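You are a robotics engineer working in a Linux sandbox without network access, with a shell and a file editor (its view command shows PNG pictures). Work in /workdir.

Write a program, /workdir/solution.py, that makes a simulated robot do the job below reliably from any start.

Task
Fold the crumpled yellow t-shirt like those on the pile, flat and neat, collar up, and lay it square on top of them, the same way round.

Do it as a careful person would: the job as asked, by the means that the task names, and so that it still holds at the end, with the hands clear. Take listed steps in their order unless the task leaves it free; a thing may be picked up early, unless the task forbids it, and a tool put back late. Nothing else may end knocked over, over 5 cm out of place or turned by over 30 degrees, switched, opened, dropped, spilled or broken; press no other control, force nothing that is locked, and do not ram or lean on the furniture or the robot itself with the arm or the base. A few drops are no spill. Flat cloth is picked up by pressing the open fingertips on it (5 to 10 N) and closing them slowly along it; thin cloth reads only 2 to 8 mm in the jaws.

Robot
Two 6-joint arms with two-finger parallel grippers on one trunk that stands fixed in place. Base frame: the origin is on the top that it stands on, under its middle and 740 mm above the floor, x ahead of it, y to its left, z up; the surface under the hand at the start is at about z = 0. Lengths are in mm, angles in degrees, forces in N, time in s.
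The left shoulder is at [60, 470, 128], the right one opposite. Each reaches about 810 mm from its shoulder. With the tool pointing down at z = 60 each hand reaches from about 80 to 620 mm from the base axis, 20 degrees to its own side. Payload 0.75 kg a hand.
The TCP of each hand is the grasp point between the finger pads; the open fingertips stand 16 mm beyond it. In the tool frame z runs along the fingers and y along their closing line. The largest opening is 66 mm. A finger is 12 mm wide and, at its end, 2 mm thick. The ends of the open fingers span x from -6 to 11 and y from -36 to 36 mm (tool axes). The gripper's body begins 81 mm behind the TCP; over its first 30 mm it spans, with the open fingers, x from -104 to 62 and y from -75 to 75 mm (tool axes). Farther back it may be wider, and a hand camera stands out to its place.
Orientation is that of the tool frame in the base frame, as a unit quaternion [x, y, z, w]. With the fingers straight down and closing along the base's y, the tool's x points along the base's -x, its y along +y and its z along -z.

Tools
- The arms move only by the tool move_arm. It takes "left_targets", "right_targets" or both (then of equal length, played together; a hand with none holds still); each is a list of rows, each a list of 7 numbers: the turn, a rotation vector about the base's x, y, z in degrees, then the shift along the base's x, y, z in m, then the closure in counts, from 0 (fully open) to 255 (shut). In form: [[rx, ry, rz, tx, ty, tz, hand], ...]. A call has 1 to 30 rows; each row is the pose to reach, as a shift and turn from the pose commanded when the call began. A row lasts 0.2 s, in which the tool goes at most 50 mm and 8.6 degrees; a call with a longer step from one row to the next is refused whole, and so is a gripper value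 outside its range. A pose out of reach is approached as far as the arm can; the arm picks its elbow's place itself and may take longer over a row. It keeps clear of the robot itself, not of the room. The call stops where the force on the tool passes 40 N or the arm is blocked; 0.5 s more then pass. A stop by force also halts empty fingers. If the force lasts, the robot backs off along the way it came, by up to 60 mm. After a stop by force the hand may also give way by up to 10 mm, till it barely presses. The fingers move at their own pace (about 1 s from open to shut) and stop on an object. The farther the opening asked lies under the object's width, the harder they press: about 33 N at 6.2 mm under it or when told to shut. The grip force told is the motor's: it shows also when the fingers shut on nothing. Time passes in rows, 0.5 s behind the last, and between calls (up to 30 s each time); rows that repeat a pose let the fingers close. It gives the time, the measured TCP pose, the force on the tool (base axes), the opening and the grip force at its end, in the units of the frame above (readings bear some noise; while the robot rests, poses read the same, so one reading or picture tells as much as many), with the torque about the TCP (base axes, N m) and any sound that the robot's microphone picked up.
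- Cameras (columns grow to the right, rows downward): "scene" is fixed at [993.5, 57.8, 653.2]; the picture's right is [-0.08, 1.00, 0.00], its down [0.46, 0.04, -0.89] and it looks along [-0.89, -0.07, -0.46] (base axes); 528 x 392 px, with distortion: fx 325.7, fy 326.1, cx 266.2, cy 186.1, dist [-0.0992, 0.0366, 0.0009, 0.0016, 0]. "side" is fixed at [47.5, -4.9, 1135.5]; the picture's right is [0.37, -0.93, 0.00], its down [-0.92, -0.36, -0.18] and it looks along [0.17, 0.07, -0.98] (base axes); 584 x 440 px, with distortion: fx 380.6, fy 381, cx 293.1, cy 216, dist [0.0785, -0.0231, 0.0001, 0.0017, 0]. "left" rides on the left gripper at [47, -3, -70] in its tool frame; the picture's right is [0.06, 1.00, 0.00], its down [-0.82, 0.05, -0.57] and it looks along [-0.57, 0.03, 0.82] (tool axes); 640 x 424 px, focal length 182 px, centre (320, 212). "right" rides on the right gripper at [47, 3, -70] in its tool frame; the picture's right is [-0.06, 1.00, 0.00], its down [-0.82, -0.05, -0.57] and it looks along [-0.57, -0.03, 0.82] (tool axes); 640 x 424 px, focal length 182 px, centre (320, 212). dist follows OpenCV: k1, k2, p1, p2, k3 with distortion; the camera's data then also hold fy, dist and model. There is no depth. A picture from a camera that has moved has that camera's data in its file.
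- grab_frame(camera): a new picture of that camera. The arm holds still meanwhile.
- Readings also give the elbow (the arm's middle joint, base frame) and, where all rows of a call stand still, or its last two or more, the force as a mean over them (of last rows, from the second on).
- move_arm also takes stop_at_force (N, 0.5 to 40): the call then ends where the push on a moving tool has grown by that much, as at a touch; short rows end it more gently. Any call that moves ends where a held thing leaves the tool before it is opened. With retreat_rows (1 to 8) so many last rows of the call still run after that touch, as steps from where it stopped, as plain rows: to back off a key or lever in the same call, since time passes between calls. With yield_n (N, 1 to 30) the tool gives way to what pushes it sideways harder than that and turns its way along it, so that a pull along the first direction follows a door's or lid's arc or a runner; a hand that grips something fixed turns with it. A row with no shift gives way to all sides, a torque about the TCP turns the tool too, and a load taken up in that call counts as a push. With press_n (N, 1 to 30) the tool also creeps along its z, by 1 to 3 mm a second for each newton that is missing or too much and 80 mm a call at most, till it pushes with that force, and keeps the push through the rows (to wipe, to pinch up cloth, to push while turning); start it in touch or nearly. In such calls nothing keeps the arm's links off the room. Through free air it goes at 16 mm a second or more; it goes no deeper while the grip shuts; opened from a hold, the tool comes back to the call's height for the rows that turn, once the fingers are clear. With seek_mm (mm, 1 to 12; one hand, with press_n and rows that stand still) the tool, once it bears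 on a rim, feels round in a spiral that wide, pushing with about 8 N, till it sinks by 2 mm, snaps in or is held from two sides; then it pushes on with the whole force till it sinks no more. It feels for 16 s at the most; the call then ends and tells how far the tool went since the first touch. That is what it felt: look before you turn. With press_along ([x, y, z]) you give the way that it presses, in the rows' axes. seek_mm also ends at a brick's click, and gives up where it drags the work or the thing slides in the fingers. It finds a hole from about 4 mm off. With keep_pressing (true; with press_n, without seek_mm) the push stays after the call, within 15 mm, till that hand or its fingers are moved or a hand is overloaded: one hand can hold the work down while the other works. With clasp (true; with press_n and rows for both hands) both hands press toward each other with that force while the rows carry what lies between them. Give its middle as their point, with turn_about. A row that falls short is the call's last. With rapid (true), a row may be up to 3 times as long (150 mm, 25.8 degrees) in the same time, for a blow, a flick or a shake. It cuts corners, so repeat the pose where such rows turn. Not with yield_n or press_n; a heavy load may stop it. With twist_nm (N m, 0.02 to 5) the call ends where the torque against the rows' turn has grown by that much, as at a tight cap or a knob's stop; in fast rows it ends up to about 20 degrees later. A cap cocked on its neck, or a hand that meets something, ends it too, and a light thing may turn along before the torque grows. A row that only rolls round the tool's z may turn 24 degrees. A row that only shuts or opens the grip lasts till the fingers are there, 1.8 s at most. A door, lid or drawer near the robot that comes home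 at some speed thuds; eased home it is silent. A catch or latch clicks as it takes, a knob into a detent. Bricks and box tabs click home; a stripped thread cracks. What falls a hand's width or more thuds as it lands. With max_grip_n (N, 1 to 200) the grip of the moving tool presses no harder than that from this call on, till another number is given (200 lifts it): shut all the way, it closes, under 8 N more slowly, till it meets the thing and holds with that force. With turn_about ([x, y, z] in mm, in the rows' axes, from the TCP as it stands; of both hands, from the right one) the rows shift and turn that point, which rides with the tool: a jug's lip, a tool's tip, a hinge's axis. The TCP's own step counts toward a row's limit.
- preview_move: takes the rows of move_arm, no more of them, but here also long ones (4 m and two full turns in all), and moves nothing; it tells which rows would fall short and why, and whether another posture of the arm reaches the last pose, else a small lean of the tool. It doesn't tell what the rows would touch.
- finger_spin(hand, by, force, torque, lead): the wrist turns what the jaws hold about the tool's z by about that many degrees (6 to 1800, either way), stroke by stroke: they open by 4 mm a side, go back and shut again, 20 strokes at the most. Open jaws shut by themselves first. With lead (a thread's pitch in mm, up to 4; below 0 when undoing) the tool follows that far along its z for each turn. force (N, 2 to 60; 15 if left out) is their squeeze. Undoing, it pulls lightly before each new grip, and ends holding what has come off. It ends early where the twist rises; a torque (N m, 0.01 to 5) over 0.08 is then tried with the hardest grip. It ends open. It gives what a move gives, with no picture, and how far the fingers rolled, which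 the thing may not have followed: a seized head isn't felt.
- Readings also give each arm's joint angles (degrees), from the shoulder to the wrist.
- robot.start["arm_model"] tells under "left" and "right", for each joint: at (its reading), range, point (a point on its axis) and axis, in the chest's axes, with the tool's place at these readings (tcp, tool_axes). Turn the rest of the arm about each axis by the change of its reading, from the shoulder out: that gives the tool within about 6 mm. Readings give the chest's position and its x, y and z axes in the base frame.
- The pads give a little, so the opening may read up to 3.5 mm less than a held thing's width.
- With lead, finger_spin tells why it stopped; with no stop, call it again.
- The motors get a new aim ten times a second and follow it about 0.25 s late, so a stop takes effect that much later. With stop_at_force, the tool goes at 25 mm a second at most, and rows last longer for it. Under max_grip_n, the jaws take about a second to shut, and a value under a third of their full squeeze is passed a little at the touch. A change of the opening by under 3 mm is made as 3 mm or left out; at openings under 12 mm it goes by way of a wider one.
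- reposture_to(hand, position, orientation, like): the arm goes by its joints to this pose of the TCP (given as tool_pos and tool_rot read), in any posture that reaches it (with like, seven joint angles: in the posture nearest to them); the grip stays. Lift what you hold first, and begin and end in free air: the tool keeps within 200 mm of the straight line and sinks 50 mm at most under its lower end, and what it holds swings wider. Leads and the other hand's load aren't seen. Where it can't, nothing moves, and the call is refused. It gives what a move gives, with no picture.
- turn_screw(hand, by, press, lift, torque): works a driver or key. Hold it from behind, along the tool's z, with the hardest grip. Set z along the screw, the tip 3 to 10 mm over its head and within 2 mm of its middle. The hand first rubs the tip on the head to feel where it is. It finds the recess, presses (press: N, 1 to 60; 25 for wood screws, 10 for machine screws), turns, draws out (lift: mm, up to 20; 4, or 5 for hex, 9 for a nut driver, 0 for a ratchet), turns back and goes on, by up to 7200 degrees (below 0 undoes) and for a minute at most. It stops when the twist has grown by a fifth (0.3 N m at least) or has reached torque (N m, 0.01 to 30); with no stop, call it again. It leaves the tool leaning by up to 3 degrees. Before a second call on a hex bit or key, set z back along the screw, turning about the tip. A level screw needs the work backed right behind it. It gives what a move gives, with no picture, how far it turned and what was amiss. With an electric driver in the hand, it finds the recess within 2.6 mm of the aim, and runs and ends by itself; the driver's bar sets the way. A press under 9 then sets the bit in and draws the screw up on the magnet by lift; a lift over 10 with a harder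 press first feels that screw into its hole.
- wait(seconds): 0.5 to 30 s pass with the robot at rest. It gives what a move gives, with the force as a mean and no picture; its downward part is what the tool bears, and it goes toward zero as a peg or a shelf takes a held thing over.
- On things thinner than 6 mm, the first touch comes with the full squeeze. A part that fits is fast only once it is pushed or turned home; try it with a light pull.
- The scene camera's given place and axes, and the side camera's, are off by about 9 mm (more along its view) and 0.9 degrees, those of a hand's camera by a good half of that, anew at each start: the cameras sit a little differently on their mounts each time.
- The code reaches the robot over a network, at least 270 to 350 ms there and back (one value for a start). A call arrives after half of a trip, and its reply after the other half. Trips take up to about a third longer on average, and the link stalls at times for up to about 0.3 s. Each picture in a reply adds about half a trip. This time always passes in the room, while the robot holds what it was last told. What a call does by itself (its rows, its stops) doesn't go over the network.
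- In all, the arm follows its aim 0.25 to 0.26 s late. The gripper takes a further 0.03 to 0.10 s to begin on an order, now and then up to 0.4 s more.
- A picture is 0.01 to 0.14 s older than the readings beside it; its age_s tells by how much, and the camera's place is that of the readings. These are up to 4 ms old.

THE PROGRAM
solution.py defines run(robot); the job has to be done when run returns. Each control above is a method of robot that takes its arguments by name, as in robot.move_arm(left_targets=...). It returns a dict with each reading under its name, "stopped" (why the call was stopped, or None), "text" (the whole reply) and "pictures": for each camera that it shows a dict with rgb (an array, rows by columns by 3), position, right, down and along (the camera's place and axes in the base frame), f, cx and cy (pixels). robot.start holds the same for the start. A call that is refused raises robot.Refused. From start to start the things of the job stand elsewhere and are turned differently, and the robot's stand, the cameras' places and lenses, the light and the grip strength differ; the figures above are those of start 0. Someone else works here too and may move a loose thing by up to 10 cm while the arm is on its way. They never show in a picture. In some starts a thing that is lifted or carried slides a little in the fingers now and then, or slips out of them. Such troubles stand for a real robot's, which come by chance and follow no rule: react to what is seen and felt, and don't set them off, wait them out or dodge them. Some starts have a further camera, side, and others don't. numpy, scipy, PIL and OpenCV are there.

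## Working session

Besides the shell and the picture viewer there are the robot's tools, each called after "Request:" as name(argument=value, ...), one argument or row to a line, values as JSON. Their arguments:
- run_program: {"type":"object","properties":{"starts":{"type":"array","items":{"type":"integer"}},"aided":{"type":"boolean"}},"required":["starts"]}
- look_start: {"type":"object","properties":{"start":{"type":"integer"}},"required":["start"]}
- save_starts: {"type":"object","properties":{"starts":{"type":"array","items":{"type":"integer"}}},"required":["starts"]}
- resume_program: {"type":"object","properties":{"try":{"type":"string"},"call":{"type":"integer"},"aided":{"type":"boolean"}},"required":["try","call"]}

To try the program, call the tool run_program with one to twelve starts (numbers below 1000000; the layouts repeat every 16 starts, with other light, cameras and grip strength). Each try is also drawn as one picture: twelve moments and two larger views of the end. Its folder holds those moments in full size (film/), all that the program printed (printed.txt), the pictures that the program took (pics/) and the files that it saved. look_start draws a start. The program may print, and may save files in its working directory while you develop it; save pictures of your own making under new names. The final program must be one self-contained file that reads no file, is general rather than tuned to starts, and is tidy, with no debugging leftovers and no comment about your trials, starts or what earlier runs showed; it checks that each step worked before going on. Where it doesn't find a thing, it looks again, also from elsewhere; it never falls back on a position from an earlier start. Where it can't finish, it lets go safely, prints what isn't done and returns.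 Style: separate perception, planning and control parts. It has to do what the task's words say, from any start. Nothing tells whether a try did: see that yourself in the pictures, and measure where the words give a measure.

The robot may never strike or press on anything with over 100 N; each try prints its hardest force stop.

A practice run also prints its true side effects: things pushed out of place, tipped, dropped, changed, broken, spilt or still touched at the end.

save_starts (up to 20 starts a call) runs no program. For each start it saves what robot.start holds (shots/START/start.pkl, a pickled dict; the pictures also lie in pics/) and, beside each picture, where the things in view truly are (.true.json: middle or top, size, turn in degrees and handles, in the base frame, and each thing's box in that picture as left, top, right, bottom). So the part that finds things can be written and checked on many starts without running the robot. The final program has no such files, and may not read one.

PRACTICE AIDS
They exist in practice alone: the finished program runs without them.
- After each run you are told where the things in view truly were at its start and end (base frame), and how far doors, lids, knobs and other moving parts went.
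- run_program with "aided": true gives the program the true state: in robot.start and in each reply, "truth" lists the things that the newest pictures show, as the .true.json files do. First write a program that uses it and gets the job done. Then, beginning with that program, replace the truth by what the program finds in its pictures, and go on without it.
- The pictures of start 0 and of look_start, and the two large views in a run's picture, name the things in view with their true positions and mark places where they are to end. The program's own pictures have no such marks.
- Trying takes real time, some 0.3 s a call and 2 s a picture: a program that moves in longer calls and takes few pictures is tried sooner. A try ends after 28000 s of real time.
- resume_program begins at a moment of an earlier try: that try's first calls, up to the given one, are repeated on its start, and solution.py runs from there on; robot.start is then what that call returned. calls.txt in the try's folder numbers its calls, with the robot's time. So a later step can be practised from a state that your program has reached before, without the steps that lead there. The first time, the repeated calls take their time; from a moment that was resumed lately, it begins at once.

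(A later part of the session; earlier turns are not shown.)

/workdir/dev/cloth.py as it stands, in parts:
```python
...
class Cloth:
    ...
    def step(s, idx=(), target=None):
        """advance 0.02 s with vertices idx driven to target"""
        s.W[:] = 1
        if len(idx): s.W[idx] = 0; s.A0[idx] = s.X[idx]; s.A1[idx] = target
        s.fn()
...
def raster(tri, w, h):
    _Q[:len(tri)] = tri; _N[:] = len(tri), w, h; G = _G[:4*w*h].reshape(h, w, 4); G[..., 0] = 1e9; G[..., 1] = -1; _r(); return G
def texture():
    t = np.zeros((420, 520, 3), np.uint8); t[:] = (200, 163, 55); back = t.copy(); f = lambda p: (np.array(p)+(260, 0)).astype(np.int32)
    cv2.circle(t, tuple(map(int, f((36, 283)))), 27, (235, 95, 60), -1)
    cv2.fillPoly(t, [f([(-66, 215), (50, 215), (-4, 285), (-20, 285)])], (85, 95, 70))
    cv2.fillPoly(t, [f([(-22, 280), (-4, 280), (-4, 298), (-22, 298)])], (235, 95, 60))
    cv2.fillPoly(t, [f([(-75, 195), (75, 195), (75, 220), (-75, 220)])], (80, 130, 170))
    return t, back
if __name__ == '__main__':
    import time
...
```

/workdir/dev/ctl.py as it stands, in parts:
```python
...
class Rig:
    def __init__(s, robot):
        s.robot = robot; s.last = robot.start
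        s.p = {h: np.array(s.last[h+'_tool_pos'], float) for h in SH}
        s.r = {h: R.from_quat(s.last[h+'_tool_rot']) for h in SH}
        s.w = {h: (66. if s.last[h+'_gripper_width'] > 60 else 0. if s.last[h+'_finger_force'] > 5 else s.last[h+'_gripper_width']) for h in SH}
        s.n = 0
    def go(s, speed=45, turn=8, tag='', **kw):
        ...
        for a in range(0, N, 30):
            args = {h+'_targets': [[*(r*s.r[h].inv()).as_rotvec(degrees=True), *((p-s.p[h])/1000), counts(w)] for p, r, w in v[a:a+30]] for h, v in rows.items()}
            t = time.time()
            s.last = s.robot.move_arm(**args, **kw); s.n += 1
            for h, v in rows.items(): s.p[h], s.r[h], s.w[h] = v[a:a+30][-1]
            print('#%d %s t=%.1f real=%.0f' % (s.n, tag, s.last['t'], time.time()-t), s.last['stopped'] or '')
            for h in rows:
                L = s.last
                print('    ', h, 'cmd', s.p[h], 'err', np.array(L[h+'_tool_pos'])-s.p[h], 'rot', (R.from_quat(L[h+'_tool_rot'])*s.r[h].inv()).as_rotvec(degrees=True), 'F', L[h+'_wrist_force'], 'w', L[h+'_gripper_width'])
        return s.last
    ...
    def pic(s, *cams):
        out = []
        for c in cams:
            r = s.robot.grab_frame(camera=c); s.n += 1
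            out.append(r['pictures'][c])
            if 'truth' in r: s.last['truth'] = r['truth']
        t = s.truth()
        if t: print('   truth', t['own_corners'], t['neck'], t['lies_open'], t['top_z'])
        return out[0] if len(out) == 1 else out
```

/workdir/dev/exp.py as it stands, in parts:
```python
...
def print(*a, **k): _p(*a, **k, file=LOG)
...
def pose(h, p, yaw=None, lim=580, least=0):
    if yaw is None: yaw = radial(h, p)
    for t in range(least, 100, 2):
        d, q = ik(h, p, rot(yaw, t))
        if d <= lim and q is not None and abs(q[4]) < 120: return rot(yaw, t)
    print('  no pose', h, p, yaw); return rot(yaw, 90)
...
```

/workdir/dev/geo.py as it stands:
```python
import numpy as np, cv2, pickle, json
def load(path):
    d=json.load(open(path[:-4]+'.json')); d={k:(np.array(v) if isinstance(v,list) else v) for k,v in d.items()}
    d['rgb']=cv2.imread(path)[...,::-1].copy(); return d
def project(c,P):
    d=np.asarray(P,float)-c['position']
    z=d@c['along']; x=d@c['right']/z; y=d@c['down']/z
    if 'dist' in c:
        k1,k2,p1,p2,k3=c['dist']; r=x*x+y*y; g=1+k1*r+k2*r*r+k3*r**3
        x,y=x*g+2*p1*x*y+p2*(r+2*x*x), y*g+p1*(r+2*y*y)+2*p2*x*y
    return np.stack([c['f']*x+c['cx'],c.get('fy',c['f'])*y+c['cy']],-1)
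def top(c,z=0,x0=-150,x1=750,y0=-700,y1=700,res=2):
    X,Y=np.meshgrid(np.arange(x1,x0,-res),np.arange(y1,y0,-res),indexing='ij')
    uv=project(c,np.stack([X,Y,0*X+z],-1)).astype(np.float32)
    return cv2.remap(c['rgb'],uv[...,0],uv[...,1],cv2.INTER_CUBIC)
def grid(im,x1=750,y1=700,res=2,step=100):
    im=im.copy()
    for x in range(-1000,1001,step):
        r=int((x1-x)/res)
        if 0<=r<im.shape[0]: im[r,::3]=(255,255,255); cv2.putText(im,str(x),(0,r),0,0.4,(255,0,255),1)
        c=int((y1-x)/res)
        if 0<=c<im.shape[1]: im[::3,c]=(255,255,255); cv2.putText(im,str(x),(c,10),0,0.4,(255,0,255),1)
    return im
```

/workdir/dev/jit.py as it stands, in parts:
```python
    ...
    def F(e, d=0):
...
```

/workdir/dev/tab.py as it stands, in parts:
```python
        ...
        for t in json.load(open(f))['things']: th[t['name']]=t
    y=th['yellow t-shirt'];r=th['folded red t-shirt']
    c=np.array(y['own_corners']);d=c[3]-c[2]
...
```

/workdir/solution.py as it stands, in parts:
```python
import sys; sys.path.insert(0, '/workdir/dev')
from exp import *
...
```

```bash
cd /workdir; mkdir -p src; cat > src/a_head.py <<'E'
import cv2
import numpy as np
from scipy import ndimage
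from scipy.optimize import least_squares
from scipy.spatial import cKDTree
from scipy.spatial.transform import Rotation

# Lengths are in mm and angles in degrees, in the robot's base frame.
LEFT, RIGHT = "left", "right"
HANDS = (LEFT, RIGHT)


class Setback(Exception):
    """A step did not go as planned; the job has to look again."""


def unit(degrees):
    return np.array([np.cos(np.radians(degrees)), np.sin(np.radians(degrees))])


def heading(vector):
    return float(np.degrees(np.arctan2(vector[1], vector[0])))


def wrap(degrees, period=360):
    return (degrees + period / 2) % period - period / 2


def length(vectors):
    return np.linalg.norm(vectors, axis=-1)


E
cat > src/c_arm.py <<'E'
# ======================================================================================
# Arm geometry: what the hands can reach
# ======================================================================================

SHOULDER = {LEFT: np.array([60.0, 470, 128]), RIGHT: np.array([60.0, -470, 128])}
UPPER_ARM, FOREARM, WRIST_TO_TCP, TIP = 306.0, 300.0, 200.0, 16.0
WRIST_REACH = 586.0
OPEN = 66.0
TILTS = np.arange(0.0, 96.0)
# Balls (x, y, z, radius) that cover a gripper, in its tool frame.
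HAND_BALLS = np.array([[0, 0, -12, 22], [0, 0, -55, 36], [0, 42, -100, 38], [0, -42, -100, 38],
                       [-68, 0, -95, 40], [30, 0, -95, 36], [0, 0, -150, 42], [0, 0, -200, 45.0]])


def tool_rotation(yaw, tilt):
    """Fingers down, closing across the heading yaw, their tips swung forward by tilt."""
    return Rotation.from_euler("ZY", [yaw, 180 - tilt], degrees=True)


def bearing(hand, point):
    """Heading from a hand's shoulder to a point."""
    return heading(np.asarray(point)[:2] - SHOULDER[hand][:2])


def arm_posture(hand, point, yaw, tilts):
    """For each tilt: whether the arm can hold the pose, its elbow and its wrist."""
    tilts = np.radians(np.atleast_1d(tilts))
    fingers = np.c_[np.outer(np.sin(tilts), unit(yaw)), -np.cos(tilts)]
    wrist = np.asarray(point, float) - WRIST_TO_TCP * fingers - SHOULDER[hand]
    span, out = length(wrist), length(wrist[:, :2])
    lean = np.arctan2(out, wrist[:, 2]) - np.arccos(
        np.clip((UPPER_ARM ** 2 + span ** 2 - FOREARM ** 2) / (2 * UPPER_ARM * span), -1, 1))
    ahead = wrist[:, :2] / out[:, None]
    elbow = UPPER_ARM * np.c_[ahead * np.sin(lean)[:, None], np.cos(lean)]
    forearm = (wrist - elbow) / FOREARM
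    under = np.c_[ahead * forearm[:, 2:], -(ahead * forearm[:, :2]).sum(1)]
    good = ((span <= WRIST_REACH) & (out > 90) & (lean < np.radians(78))
            & ((fingers * forearm).sum(1) > np.cos(np.radians(118))) & ((fingers * under).sum(1) > 0.08))
    return good, elbow + SHOULDER[hand], wrist + SHOULDER[hand]


def least_tilt(hand, point, yaw, wanted=0.0):
    """The tilt nearest to the wanted one at which a hand reaches a point, or None."""
    good = TILTS[arm_posture(hand, point, yaw, TILTS)[0]]
    if not len(good):
        return None
    return float(np.clip(wanted, good[0], good[-1]))


def arm_balls(hand, pose):
    """Balls that cover a hand and its forearm at a pose (x, y, z, yaw, tilt)."""
    _, elbow, wrist = arm_posture(hand, pose[:3], pose[3], pose[4])
    gripper = pose[:3] + tool_rotation(*pose[3:5]).apply(HAND_BALLS[:, :3])
    forearm = np.linspace(elbow[0], wrist[0], 7)[:-1]
    return np.r_[gripper, forearm], np.r_[HAND_BALLS[:, 3], [38] * 6]


def clearance(poses):
    """Least gap between the arms, and between them and the camera post at the origin."""
    balls = [arm_balls(hand, np.asarray(pose, float)) for hand, pose in poses.items()]
    gaps = [(length(centres[:, :2]) - radii).min() - 18 for centres, radii in balls]
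    if len(balls) == 2:
        (first, first_radii), (second, second_radii) = balls
        gaps.append((length(first[:, None] - second) - first_radii[:, None] - second_radii).min())
    return min(gaps)


def tip_offset(yaw, tilt):
    """From the TCP to the lowest edge of the fingertips."""
    return np.r_[unit(yaw) * (TIP * unit(tilt)[1] - 2.5 * unit(tilt)[0]),
                 -TIP * unit(tilt)[0] - 11 * unit(tilt)[1]]


E
cat > src/e_ctl.py <<'E'
# ======================================================================================
# Control
# ======================================================================================

ROW_SHIFT, ROW_TURN, MAX_ROWS = 47.0, 8.2, 30
PARK = {LEFT: (300, 540, 220), RIGHT: (300, -540, 220)}


class Goal:
    """A waypoint of one hand's fingertips; what is left out stays as it is."""

    def __init__(self, tip=None, yaw=None, tilt=None, opening=None, rows=1):
        self.values = [*(tip if tip is not None else [None] * 3), yaw, tilt, opening]
        self.rows = rows

    def after(self, state):
        return np.array([old if new is None else new for old, new in zip(state, self.values)], float)


def tool_pose(hand, state):
    """TCP pose (x, y, z, yaw, tilt) for a fingertip state, tilted as far as reach demands."""
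    tip, yaw, tilt = state[:3], state[3], state[4]
    for _ in range(3):
        tilt = least_tilt(hand, tip - tip_offset(yaw, tilt), yaw, state[4])
        if tilt is None:
            raise Setback(f"the {hand} hand cannot reach {np.round(tip)}")
    return np.r_[tip - tip_offset(yaw, tilt), yaw, tilt]


def plan_rows(states, paths, pace=1.0):
    """Rows of (state, pose) for each hand that play the paths together, waypoint by waypoint."""
    rows = {hand: [] for hand in paths}
    now = {hand: states[hand] for hand in paths}
    for index in range(max(map(len, paths.values()))):
        goals = {hand: path[index] if index < len(path) else Goal() for hand, path in paths.items()}
        ends = {hand: goals[hand].after(now[hand]) for hand in paths}
        shares = np.linspace(0, 1, 13)
        cost = np.zeros(12)
        for hand in paths:
            steps = np.diff([tool_pose(hand, now[hand] + s * (ends[hand] - now[hand])) for s in shares], axis=0)
            cost = np.max([cost, length(steps[:, :3]) / ROW_SHIFT, length(steps[:, 3:]) / ROW_TURN], axis=0)
        cost = np.r_[0, np.cumsum(cost / pace + 1e-6)]
        count = max(int(np.ceil(cost[-1] - 1e-3)), *(goal.rows for goal in goals.values()))
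        for share in np.interp(np.arange(1, count + 1) / count * cost[-1], cost, shares):
            for hand in paths:
                state = now[hand] + share * (ends[hand] - now[hand])
                rows[hand].append((state, tool_pose(hand, state)))
        now = ends
    return rows


class Hands:
    """Moves the two hands along fingertip paths and keeps track of what they were told."""

    def __init__(self, robot):
        self.robot = robot
        self.reply = robot.start
        self.state, self.position, self.rotation = {}, {}, {}
        for hand in HANDS:
            shut = self.reply[f"{hand}_finger_force"] > 5
            self.adopt_reading(hand, 0.0 if shut else min(OPEN, self.width(hand)))

    def width(self, hand):
        return self.reply[f"{hand}_gripper_width"]

    def holds(self, hand):
        return self.state[hand][5] == 0 and self.width(hand) > 0.7

    def lag(self, hand):
        """How far the hand stands off its command."""
        return np.array(self.reply[f"{hand}_tool_pos"]) - self.position[hand]

    def tip(self, hand):
        """Measured place of the fingertips."""
        return self.state[hand][:3] + self.lag(hand)

    def adopt_reading(self, hand, opening):
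        self.position[hand] = np.array(self.reply[f"{hand}_tool_pos"], float)
        self.rotation[hand] = Rotation.from_quat(self.reply[f"{hand}_tool_rot"])
        axes = self.rotation[hand].as_matrix()
        ahead = bearing(hand, self.position[hand])
        yaw = ahead + wrap(heading(axes[:2, 1]) - 90 - ahead)
        tilt = max(0.0, heading([-axes[2, 2], axes[:2, 2] @ unit(yaw)]))
        self.state[hand] = np.r_[self.position[hand] + tip_offset(yaw, tilt), yaw, tilt, opening]

    def move(self, paths, pace=1.0):
        """Plays the paths; raises Setback if a hand is stopped or falls short."""
        rows = plan_rows(self.state, paths, pace)
        limit = 3 if pace > 1 else 1
        steps = self.split_long_steps(rows, limit)
        for first in range(0, len(steps), MAX_ROWS):
            self.play(steps[first:first + MAX_ROWS], rapid=pace > 1)

    def split_long_steps(self, rows, limit):
        """Steps of {hand: (state, position, rotation)}, none longer than a row may be."""
        last = {hand: (self.state[hand], self.position[hand], self.rotation[hand]) for hand in rows}
        steps = []
        for row in zip(*rows.values()):
            goal = {hand: (state, pose[:3], tool_rotation(*pose[3:])) for hand, (state, pose) in zip(rows, row)}
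            turns = {hand: (goal[hand][2] * last[hand][2].inv()).as_rotvec() for hand in rows}
            parts = int(np.ceil(max(1e-3, *(max(length(goal[hand][1] - last[hand][1]) / 49.5,
                                                np.degrees(length(turns[hand])) / 8.5) for hand in rows)) / limit))
            for share in np.arange(1, parts + 1) / parts:
                steps.append({hand: (goal[hand][0], last[hand][1] + share * (goal[hand][1] - last[hand][1]),
                                     Rotation.from_rotvec(share * turns[hand]) * last[hand][2]) for hand in rows})
            last = goal
        return steps

    def play(self, steps, rapid):
        arguments = {"rapid": True} if rapid else {}
        for hand in steps[0]:
            arguments[f"{hand}_targets"] = [
                [*(rotation * self.rotation[hand].inv()).as_rotvec(degrees=True),
                 *(position - self.position[hand]) / 1000, float(np.clip(255 * (1 - state[5] / OPEN), 0, 255))]
                for state, position, rotation in (step[hand] for step in steps)]
        try:
            self.reply = self.robot.move_arm(**arguments)
        except self.robot.Refused as refusal:
            raise Setback(f"a move was refused: {refusal}")
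        for hand, (state, position, rotation) in steps[-1].items():
            self.state[hand], self.position[hand], self.rotation[hand] = state, position, rotation
        astray = [hand for hand in steps[0] if length(self.lag(hand)) > 40]
        if self.reply["stopped"] or astray:
            for hand in steps[0]:
                self.adopt_reading(hand, self.state[hand][5])
            raise Setback(self.reply["stopped"] or f"the {astray[0]} hand fell short")

    def park(self, hands=HANDS):
        """Opens the hands, raises them and takes them out of the cameras' way."""
        paths = {}
        for hand in hands:
            x, y, z, yaw = self.state[hand][:4]
            back = 0.12 * (SHOULDER[hand][:2] - (x, y)) * (length(SHOULDER[hand][:2] - (x, y)) > 500)
            paths[hand] = [Goal((x + back[0], y + back[1], max(z, 170))),
                           Goal(PARK[hand], 0, 0, OPEN)]
        self.move(paths, pace=1.6)


E
cat > dev/mock.py <<'E'
"""Mock robot on the local cloth model."""
import sys, os, pickle, json, time, numpy as np, cv2
sys.path.insert(0, '/workdir/dev')
from scipy.spatial.transform import Rotation as R
import cloth, geo, ctl
H = ('left', 'right')
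def box(c, M, half):
    s = np.array([[i, j, k] for i in (-1, 1) for j in (-1, 1) for k in (-1, 1)])*half
    v = c + s@M.T
    return v[[[0,1,3],[0,3,2],[4,5,7],[4,7,6],[0,1,5],[0,5,4],[2,3,7],[2,7,6],[0,2,6],[0,6,4],[1,3,7],[1,7,5]]]
def link(a, b, w):
    z = (b-a)/np.linalg.norm(b-a); x = np.cross(z, [0.01, 0.02, 1]); x /= np.linalg.norm(x)
    return box((a+b)/2, np.c_[x, np.cross(z, x), z], [w, w, np.linalg.norm(b-a)/2])
class Mock:
    class Refused(Exception): pass
    def __init__(s, start, seed=0, flat=None, slip=0, true_camera=None, **kw):
        s.rng = np.random.default_rng(seed); s.c = cloth.Cloth(**kw); s.t = 0; s.slip = slip; s.calls = 0
        st = pickle.load(open(f'/workdir/shots/{start}/start.pkl', 'rb')); s.cams = st['pictures']; s.bg = {}; s.true = {}
        y = [t for t in json.load(open(f'/workdir/shots/{start}/pics/000_side.true.json'))['things'] if 'yellow' in t['name']][0]
        for k in ('side', 'scene'):
            c = s.cams[k]; m = np.zeros(c['rgb'].shape[:2], np.uint8); a = np.linspace(0, 6.28, 30)
            hsv = cv2.cvtColor(c['rgb'], cv2.COLOR_RGB2HSV_FULL)
            cv2.fillConvexPoly(m, cv2.convexHull(np.vstack([geo.project(c, np.c_[y['centre'][0]+145*np.cos(a), y['centre'][1]+145*np.sin(a), 0*a+z]) for z in (0, 60)]).astype(np.int32)), 1)
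            q = ((hsv[..., 1] > 100) & (hsv[..., 0] > 22) & (hsv[..., 0] < 45) & (m > 0)).astype(np.uint8); m[:] = 0
            if q.any(): cv2.fillConvexPoly(m, cv2.convexHull(cv2.findNonZero(q)), 1)
            s.bg[k] = cv2.inpaint(c['rgb'], cv2.dilate(m, np.ones((9, 9))), 5, cv2.INPAINT_TELEA)
            s.true[k] = true_camera(c) if true_camera else c
        s.cp = {h: np.array(st[h+'_tool_pos']) for h in H}; s.cr = {h: R.from_quat(st[h+'_tool_rot']) for h in H}
        s.p = dict(s.cp); s.r = dict(s.cr); s.cw = {h: 66. for h in H}; s.w = dict(s.cw); s.hold = {h: None for h in H}; s.F = {h: 0 for h in H}
        s.err = {h: np.r_[s.rng.normal(0, 2.5, 2), 0] for h in H}; s.tex = cloth.texture(); s.quiet = 0; s.frames = []
        c = s.c; a = s.rng.uniform(0, 360)
        if flat is not None:
            x, yy, a, up = flat; uv = (c.uv-(0, 200))*(1 if up else -1, 1)
            c.X[:] = R.from_euler('z', a-90, degrees=True).apply(np.c_[uv, 0*uv[:, 0]+1.5])+(x, yy, 0)
        else:
            c.X[:] = R.from_euler('z', a, degrees=True).apply(np.c_[(c.uv-(0, 200))*(s.rng.choice([-1, 1]), 1), 0*c.uv[:, 0]+1.5])+(330, 150, 0)
            k = [s.rng.integers(len(c.X))]; p = c.X[k].copy(); top = np.array([[330, 150, 480]]); c.P[5] = 6
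            for i in range(90): c.step(k, p+(top-p)*min(1, i/60))
            for i in range(70): c.step(k, top-[20*np.sin(i/6), 20*np.cos(i/9)-20, 400*i/70])
            for i in range(40): c.step()
            c.P[5] = 3; c.X[:, :2] += np.array(y['centre'][:2])+(40, 0)-c.X[:, :2].mean(0); c.V[:] = 0
        s.start = {**st, **s.reply(), 'pictures': {k: s.picture(k) for k in ('side', 'scene')}}
    def truth(s):
        k = s.c.X[s.c.keys].round().tolist()
        return [dict(name='yellow t-shirt', own_corners=k[:4], neck=k[4], lies_open=0, top_z=round(s.c.X[:, 2].max()))]
    def reply(s, stopped=None):
        d = dict(stopped=stopped, text='', t=round(s.t, 1), pictures={}, truth=s.truth())
        for h in H:
            d.update({h+'_tool_pos': s.p[h].round(1).tolist(), h+'_tool_rot': s.r[h].as_quat().tolist(), h+'_wrist_force': [0, 0, round(s.F[h], 1)], h+'_gripper_width': round(s.w[h], 1), h+'_finger_force': 25*(s.cw[h] < 1)})
        return d
    def support(s, p):
        P = s.c.P; return P[14] if P[10] < p[0] < P[11] and P[12] < p[1] < P[13] else 0
    def tick(s):
        s.t += 0.02; idx = []; tg = []; X = s.c.X; near = False; lost = None
        for h in H:
            s.p[h] = s.p[h]+(s.cp[h]-s.p[h])*0.13; s.r[h] = R.from_rotvec((s.cr[h]*s.r[h].inv()).as_rotvec()*0.13)*s.r[h]
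            M = s.r[h].as_matrix(); tip = s.p[h]+16*M[:, 2]; low = tip[2]+min(11*M[2, 0], -6*M[2, 0])-abs(M[2, 1])*s.w[h]/2; fl = s.support(tip)
            loc = (X-s.p[h]-s.err[h])@M; G = s.hold[h]
            under = (np.hypot(*(X[:, :2]-tip[:2]).T) < 14) & (X[:, 2] < fl+30)
            fl += 0 if G or s.cw[h] < 1 else min(under.sum(), 6)*1.
            s.F[h] = max(0, fl-(s.cp[h][2]-s.p[h][2]+low))*2 if low < fl+0.5 else 0
            if low < fl: s.p[h] = s.p[h]+(0, 0, fl-low)
            w0 = s.w[h]; s.w[h] += np.clip(s.cw[h]-w0, -1.4, 1.4)
            if G is None and s.cw[h] < w0-0.5 and w0 > 15 and low < fl+4:
                k = np.nonzero((abs(loc[:, 0]-2.5) < 13) & (abs(loc[:, 1]) < w0/2+4) & (loc[:, 2] > -25))[0]
                if len(k) and w0 > 15: G = s.hold[h] = dict(k=k, loc=loc[k], w0=w0, wmin=min(2+len(k)*0.5, 12), share=1.)
            if G and s.cw[h] > G['w0']*G['share']+4 and s.w[h] > G['wmin']+5: G = s.hold[h] = None
            if G and s.slip and s.w[h] < G['wmin']+1 and low > 80 and s.rng.random() < s.slip*0.02: G = s.hold[h] = None; lost = h
            if G:
                s.w[h] = max(s.w[h], G['wmin']); f = G['share'] = min(G['share'], s.w[h]/G['w0']); q = G['loc'].copy(); g = np.sqrt(1-f*f)
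                up = np.maximum(G['w0']/2-abs(q[:, 1]), 0); lay = 16-q[:, 2]
                q[:, 1] = q[:, 1]*f+np.sign(q[:, 1])*g*(1+0.5*(lay-lay.min())); q[:, 2] -= up*g*0.9
                idx += list(G['k']); tg += list(s.p[h]+s.err[h]+q@M.T)
        if idx or s.quiet < 25:
            s.c.step(np.array(idx, int), np.array(tg)); s.quiet = 0 if idx else s.quiet+1 if np.percentile(abs(s.c.V), 97)/s.c.P[0] < 12 else 0
            if s.quiet == 25: s.c.V[:] = 0
        return lost
    def run_for(s, T):
        for _ in range(round(T/0.02)): s.tick()
    def move_arm(s, left_targets=None, right_targets=None, rapid=False, **kw):
        s.calls += 1; rows = {h: np.array(v, float) for h, v in zip(H, (left_targets, right_targets)) if v is not None}; k = 3 if rapid else 1
        assert len({len(v) for v in rows.values()}) == 1 and all(1 <= len(v) <= 30 for v in rows.values())
        P = {}; Q = {}; W = {}
        for h, v in rows.items():
            P[h] = np.vstack([s.cp[h], s.cp[h]+1000*v[:, 3:6]]); Q[h] = [s.cr[h]]+[R.from_rotvec(a, degrees=True)*s.cr[h] for a in v[:, :3]]; W[h] = 66*(1-v[:, 6]/255)
            assert np.linalg.norm(np.diff(P[h], axis=0), axis=1).max() <= 50*k and 0 <= v[:, 6].min() and v[:, 6].max() <= 255
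            assert max(np.degrees((a*b.inv()).magnitude()) for a, b in zip(Q[h], Q[h][1:])) <= 8.6*k
            for p, q in zip(P[h][1:], Q[h][1:]):
                d, j = ctl.ik(h, p, q)
                if d > 596 or j[1] > 69 or abs(j[4]) > 124 or abs(j[3]) > 110 or abs(j[5]) > 172: print('MOCK reach', h, p, d, j)
        s.run_for(0.16); stopped = None
        for i in range(len(next(iter(rows.values())))):
            for f in np.arange(1, 11)/10:
                for h in rows:
                    s.cp[h] = P[h][i]*(1-f)+P[h][i+1]*f; s.cr[h] = R.from_rotvec((Q[h][i+1]*Q[h][i].inv()).as_rotvec()*f)*Q[h][i]; s.cw[h] = W[h][i]
                lost = s.tick()
                if lost: stopped = f'stopped in row {i} ({lost} hand): the held thing left the tool; the commanded pose is now the measured one'
            if all(np.allclose(P[h][i], P[h][i+1]) for h in rows):
                for _ in range(50):
                    if all(abs(s.w[h]-s.cw[h]) < 1 or (s.hold[h] and s.w[h] <= s.hold[h]['wmin']) for h in rows): break
                    s.tick()
            if s.hold['left'] and s.hold['right']:
                a, b = s.hold['left']['k'], s.hold['right']['k']
                ex = (np.linalg.norm(s.c.X[a][:, None]-s.c.X[b], axis=2)-np.linalg.norm(s.c.uv[a][:, None]-s.c.uv[b], axis=2)).max()
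                if ex > 18: print('MOCK overstretch', round(ex))
            if stopped: break
        s.run_for(0.5)
        if stopped: s.cp = dict(s.p); s.cr = dict(s.r)
        r = s.reply(stopped); s.run_for(0.18); s.frames.append(s.film()); return r
    def wait(s, seconds): s.run_for(seconds); return s.reply()
    def scene_tris(s):
        out = []
        for h in H:
            M = s.r[h].as_matrix(); p = s.p[h]+s.err[h]; w = p-200*M[:, 2]; d, j = ctl.ik(h, s.p[h], s.r[h])
            out += [box(p+M@[2, y*(s.w[h]/2+4), -32], M, [7, 4, 48]) for y in (-1, 1)]+[box(p+M@[0, 0, -97], M, [25, 70, 16]), box(p+M@[-70, 0, -95], M, [25, 22, 16]), link(p-110*M[:, 2], w, 28)]
            if j is not None:
                a, b = np.radians([j[0], j[1]+11.3]); e = ctl.SH[h]+306*np.array([np.sin(b)*np.cos(a), np.sin(b)*np.sin(a), np.cos(b)]); out += [link(e, w, 26), link(ctl.SH[h], e, 20)]
        return np.vstack(out)
    def render(s, c, bg):
        X, T = s.c.X, s.c.T; tri = np.vstack([X[T], s.scene_tris()]); hh, ww = bg.shape[:2]
        G = cloth.raster(np.concatenate([geo.project(c, tri)*2+0.5, ((tri-c['position'])@c['along'])[..., None]], -1), 2*ww, 2*hh)
        im = cv2.resize(bg, (2*ww, 2*hh)); k = G[..., 1].round().astype(int); im[k >= len(T)] = (52, 52, 54); m = (k >= 0) & (k < len(T))
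        k = k[m]; b = np.c_[1-G[m][:, 2]-G[m][:, 3], G[m][:, 2:]]; uv = np.einsum('ij,ijk->ik', b, s.c.uv[T[k]])
        n = np.cross(X[T[:, 1]]-X[T[:, 0]], X[T[:, 2]]-X[T[:, 0]]); vn = 0*X
        for i in range(3): np.add.at(vn, T[:, i], n)
        vn /= np.linalg.norm(vn, axis=1)[:, None]; front = (n*(c['position']-X[T[:, 0]])).sum(1)[k] > 0
        N = np.einsum('ij,ijk->ik', b, vn[T[k]]); u, v = (uv[:, 0]+260).astype(int), uv[:, 1].astype(int).clip(0)
        col = np.where(front[:, None], s.tex[0][v, u], s.tex[1][v, u])*(0.55+0.45*abs(N[:, 2:]))
        z = np.zeros(m.shape, np.float32); z[m] = np.einsum('ij,ij->i', b, X[T[k], 2]); ao = 1-np.clip((cv2.GaussianBlur(z, (0, 0), 5)-z)*0.06, 0, 0.4)
        im[m] = col; im = cv2.resize((im*ao[..., None]).astype(np.float32), (ww, hh), interpolation=cv2.INTER_AREA)
        return np.clip(cv2.GaussianBlur(im, (0, 0), 0.6)+s.rng.normal(0, 2, im.shape), 0, 255).astype(np.uint8)
    def film(s):
        c = dict(position=np.array([900., 40, 1000]), right=np.array([0, 1., 0]), down=np.array([0.83, 0, -0.558]), along=np.array([-0.558, 0, -0.83]), f=270, cx=160, cy=125)
        bg = np.full((220, 320, 3), 170, np.uint8); P = s.c.P
        cv2.fillPoly(bg, [geo.project(c, [[P[10], P[12], P[14]], [P[11], P[12], P[14]], [P[11], P[13], P[14]], [P[10], P[13], P[14]]]).astype(np.int32)], (190, 80, 70))
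        im = s.render(c, bg); cv2.putText(im, '%d %.0fs' % (s.calls, s.t), (2, 12), 0, .4, (0, 0, 0)); return im
    def picture(s, k): return {**s.cams[k], 'rgb': s.render(s.true[k], s.bg[k])} if k in s.bg else s.cams[k]
    def grab_frame(s, camera): s.calls += 1; s.run_for(0.4); return dict(pictures={camera: s.picture(camera)}, truth=s.truth(), stopped=None, text='')
    def save_film(s, path, cols=6):
        f = s.frames+[0*s.frames[0]]*(-len(s.frames) % cols)
        cv2.imwrite(path, np.vstack([np.hstack(f[i:i+cols]) for i in range(0, len(f), cols)])[..., ::-1])
if __name__ == '__main__':
    import runpy, traceback
    start = int(sys.argv[1]); kw = eval('dict(%s)' % (sys.argv[3] if len(sys.argv) > 3 else '')); d = f'/workdir/mock/m_start{start}'
    os.system(f'rm -rf {d}; mkdir -p {d}'); src = os.path.abspath(sys.argv[2]); os.chdir(d); t = time.time()
    m = Mock(start, **{'seed': start, **kw})
    try: runpy.run_path(src)['run'](m)
    except Exception: traceback.print_exc()
    m.save_film('film.png'); np.save('X.npy', m.c.X); print('mock', start, 'sim', round(m.t), 'real', round(time.time()-t))
E
cat > dev/col.py <<'E'
import sys; sys.path.insert(0,'dev')
from geo import *
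import glob
fs=[sorted(glob.glob(f'runs/006_start{i}/pics/*side.png'))[3] for i in (2,4,6,9,0,3)]
out=[]
for f in fs:
    im=top(load(f),5,x0=0,x1=680,y0=-420,y1=560).astype(np.float32)+4
    ref=np.median(im[40:300,100:330].reshape(-1,3),0); ref=np.median(im[30:110,60:330].reshape(-1,3),0)
    n=im/ref; a=np.log(n[...,0]/n[...,1]); b=np.log(n[...,2]/n[...,1])
    sc=np.zeros((340,340,3),np.uint8)+255
    u=np.clip((a+1)*150,0,339).astype(int); v=np.clip((0.8-b)*150,0,339).astype(int); sc[v,u]=im.clip(0,255)
    sc[::30,::3]=0; sc[::3,::30]=0; sc[120]=0; sc[:,150]=0
    out.append(np.hstack([im.clip(0,255).astype(np.uint8),sc]))
cv2.imwrite('view/a.png',np.vstack([np.hstack(out[i:i+2]) for i in (0,2,4)])[...,::-1])
E
python3 dev/col.py
```

```text
(no output)
```

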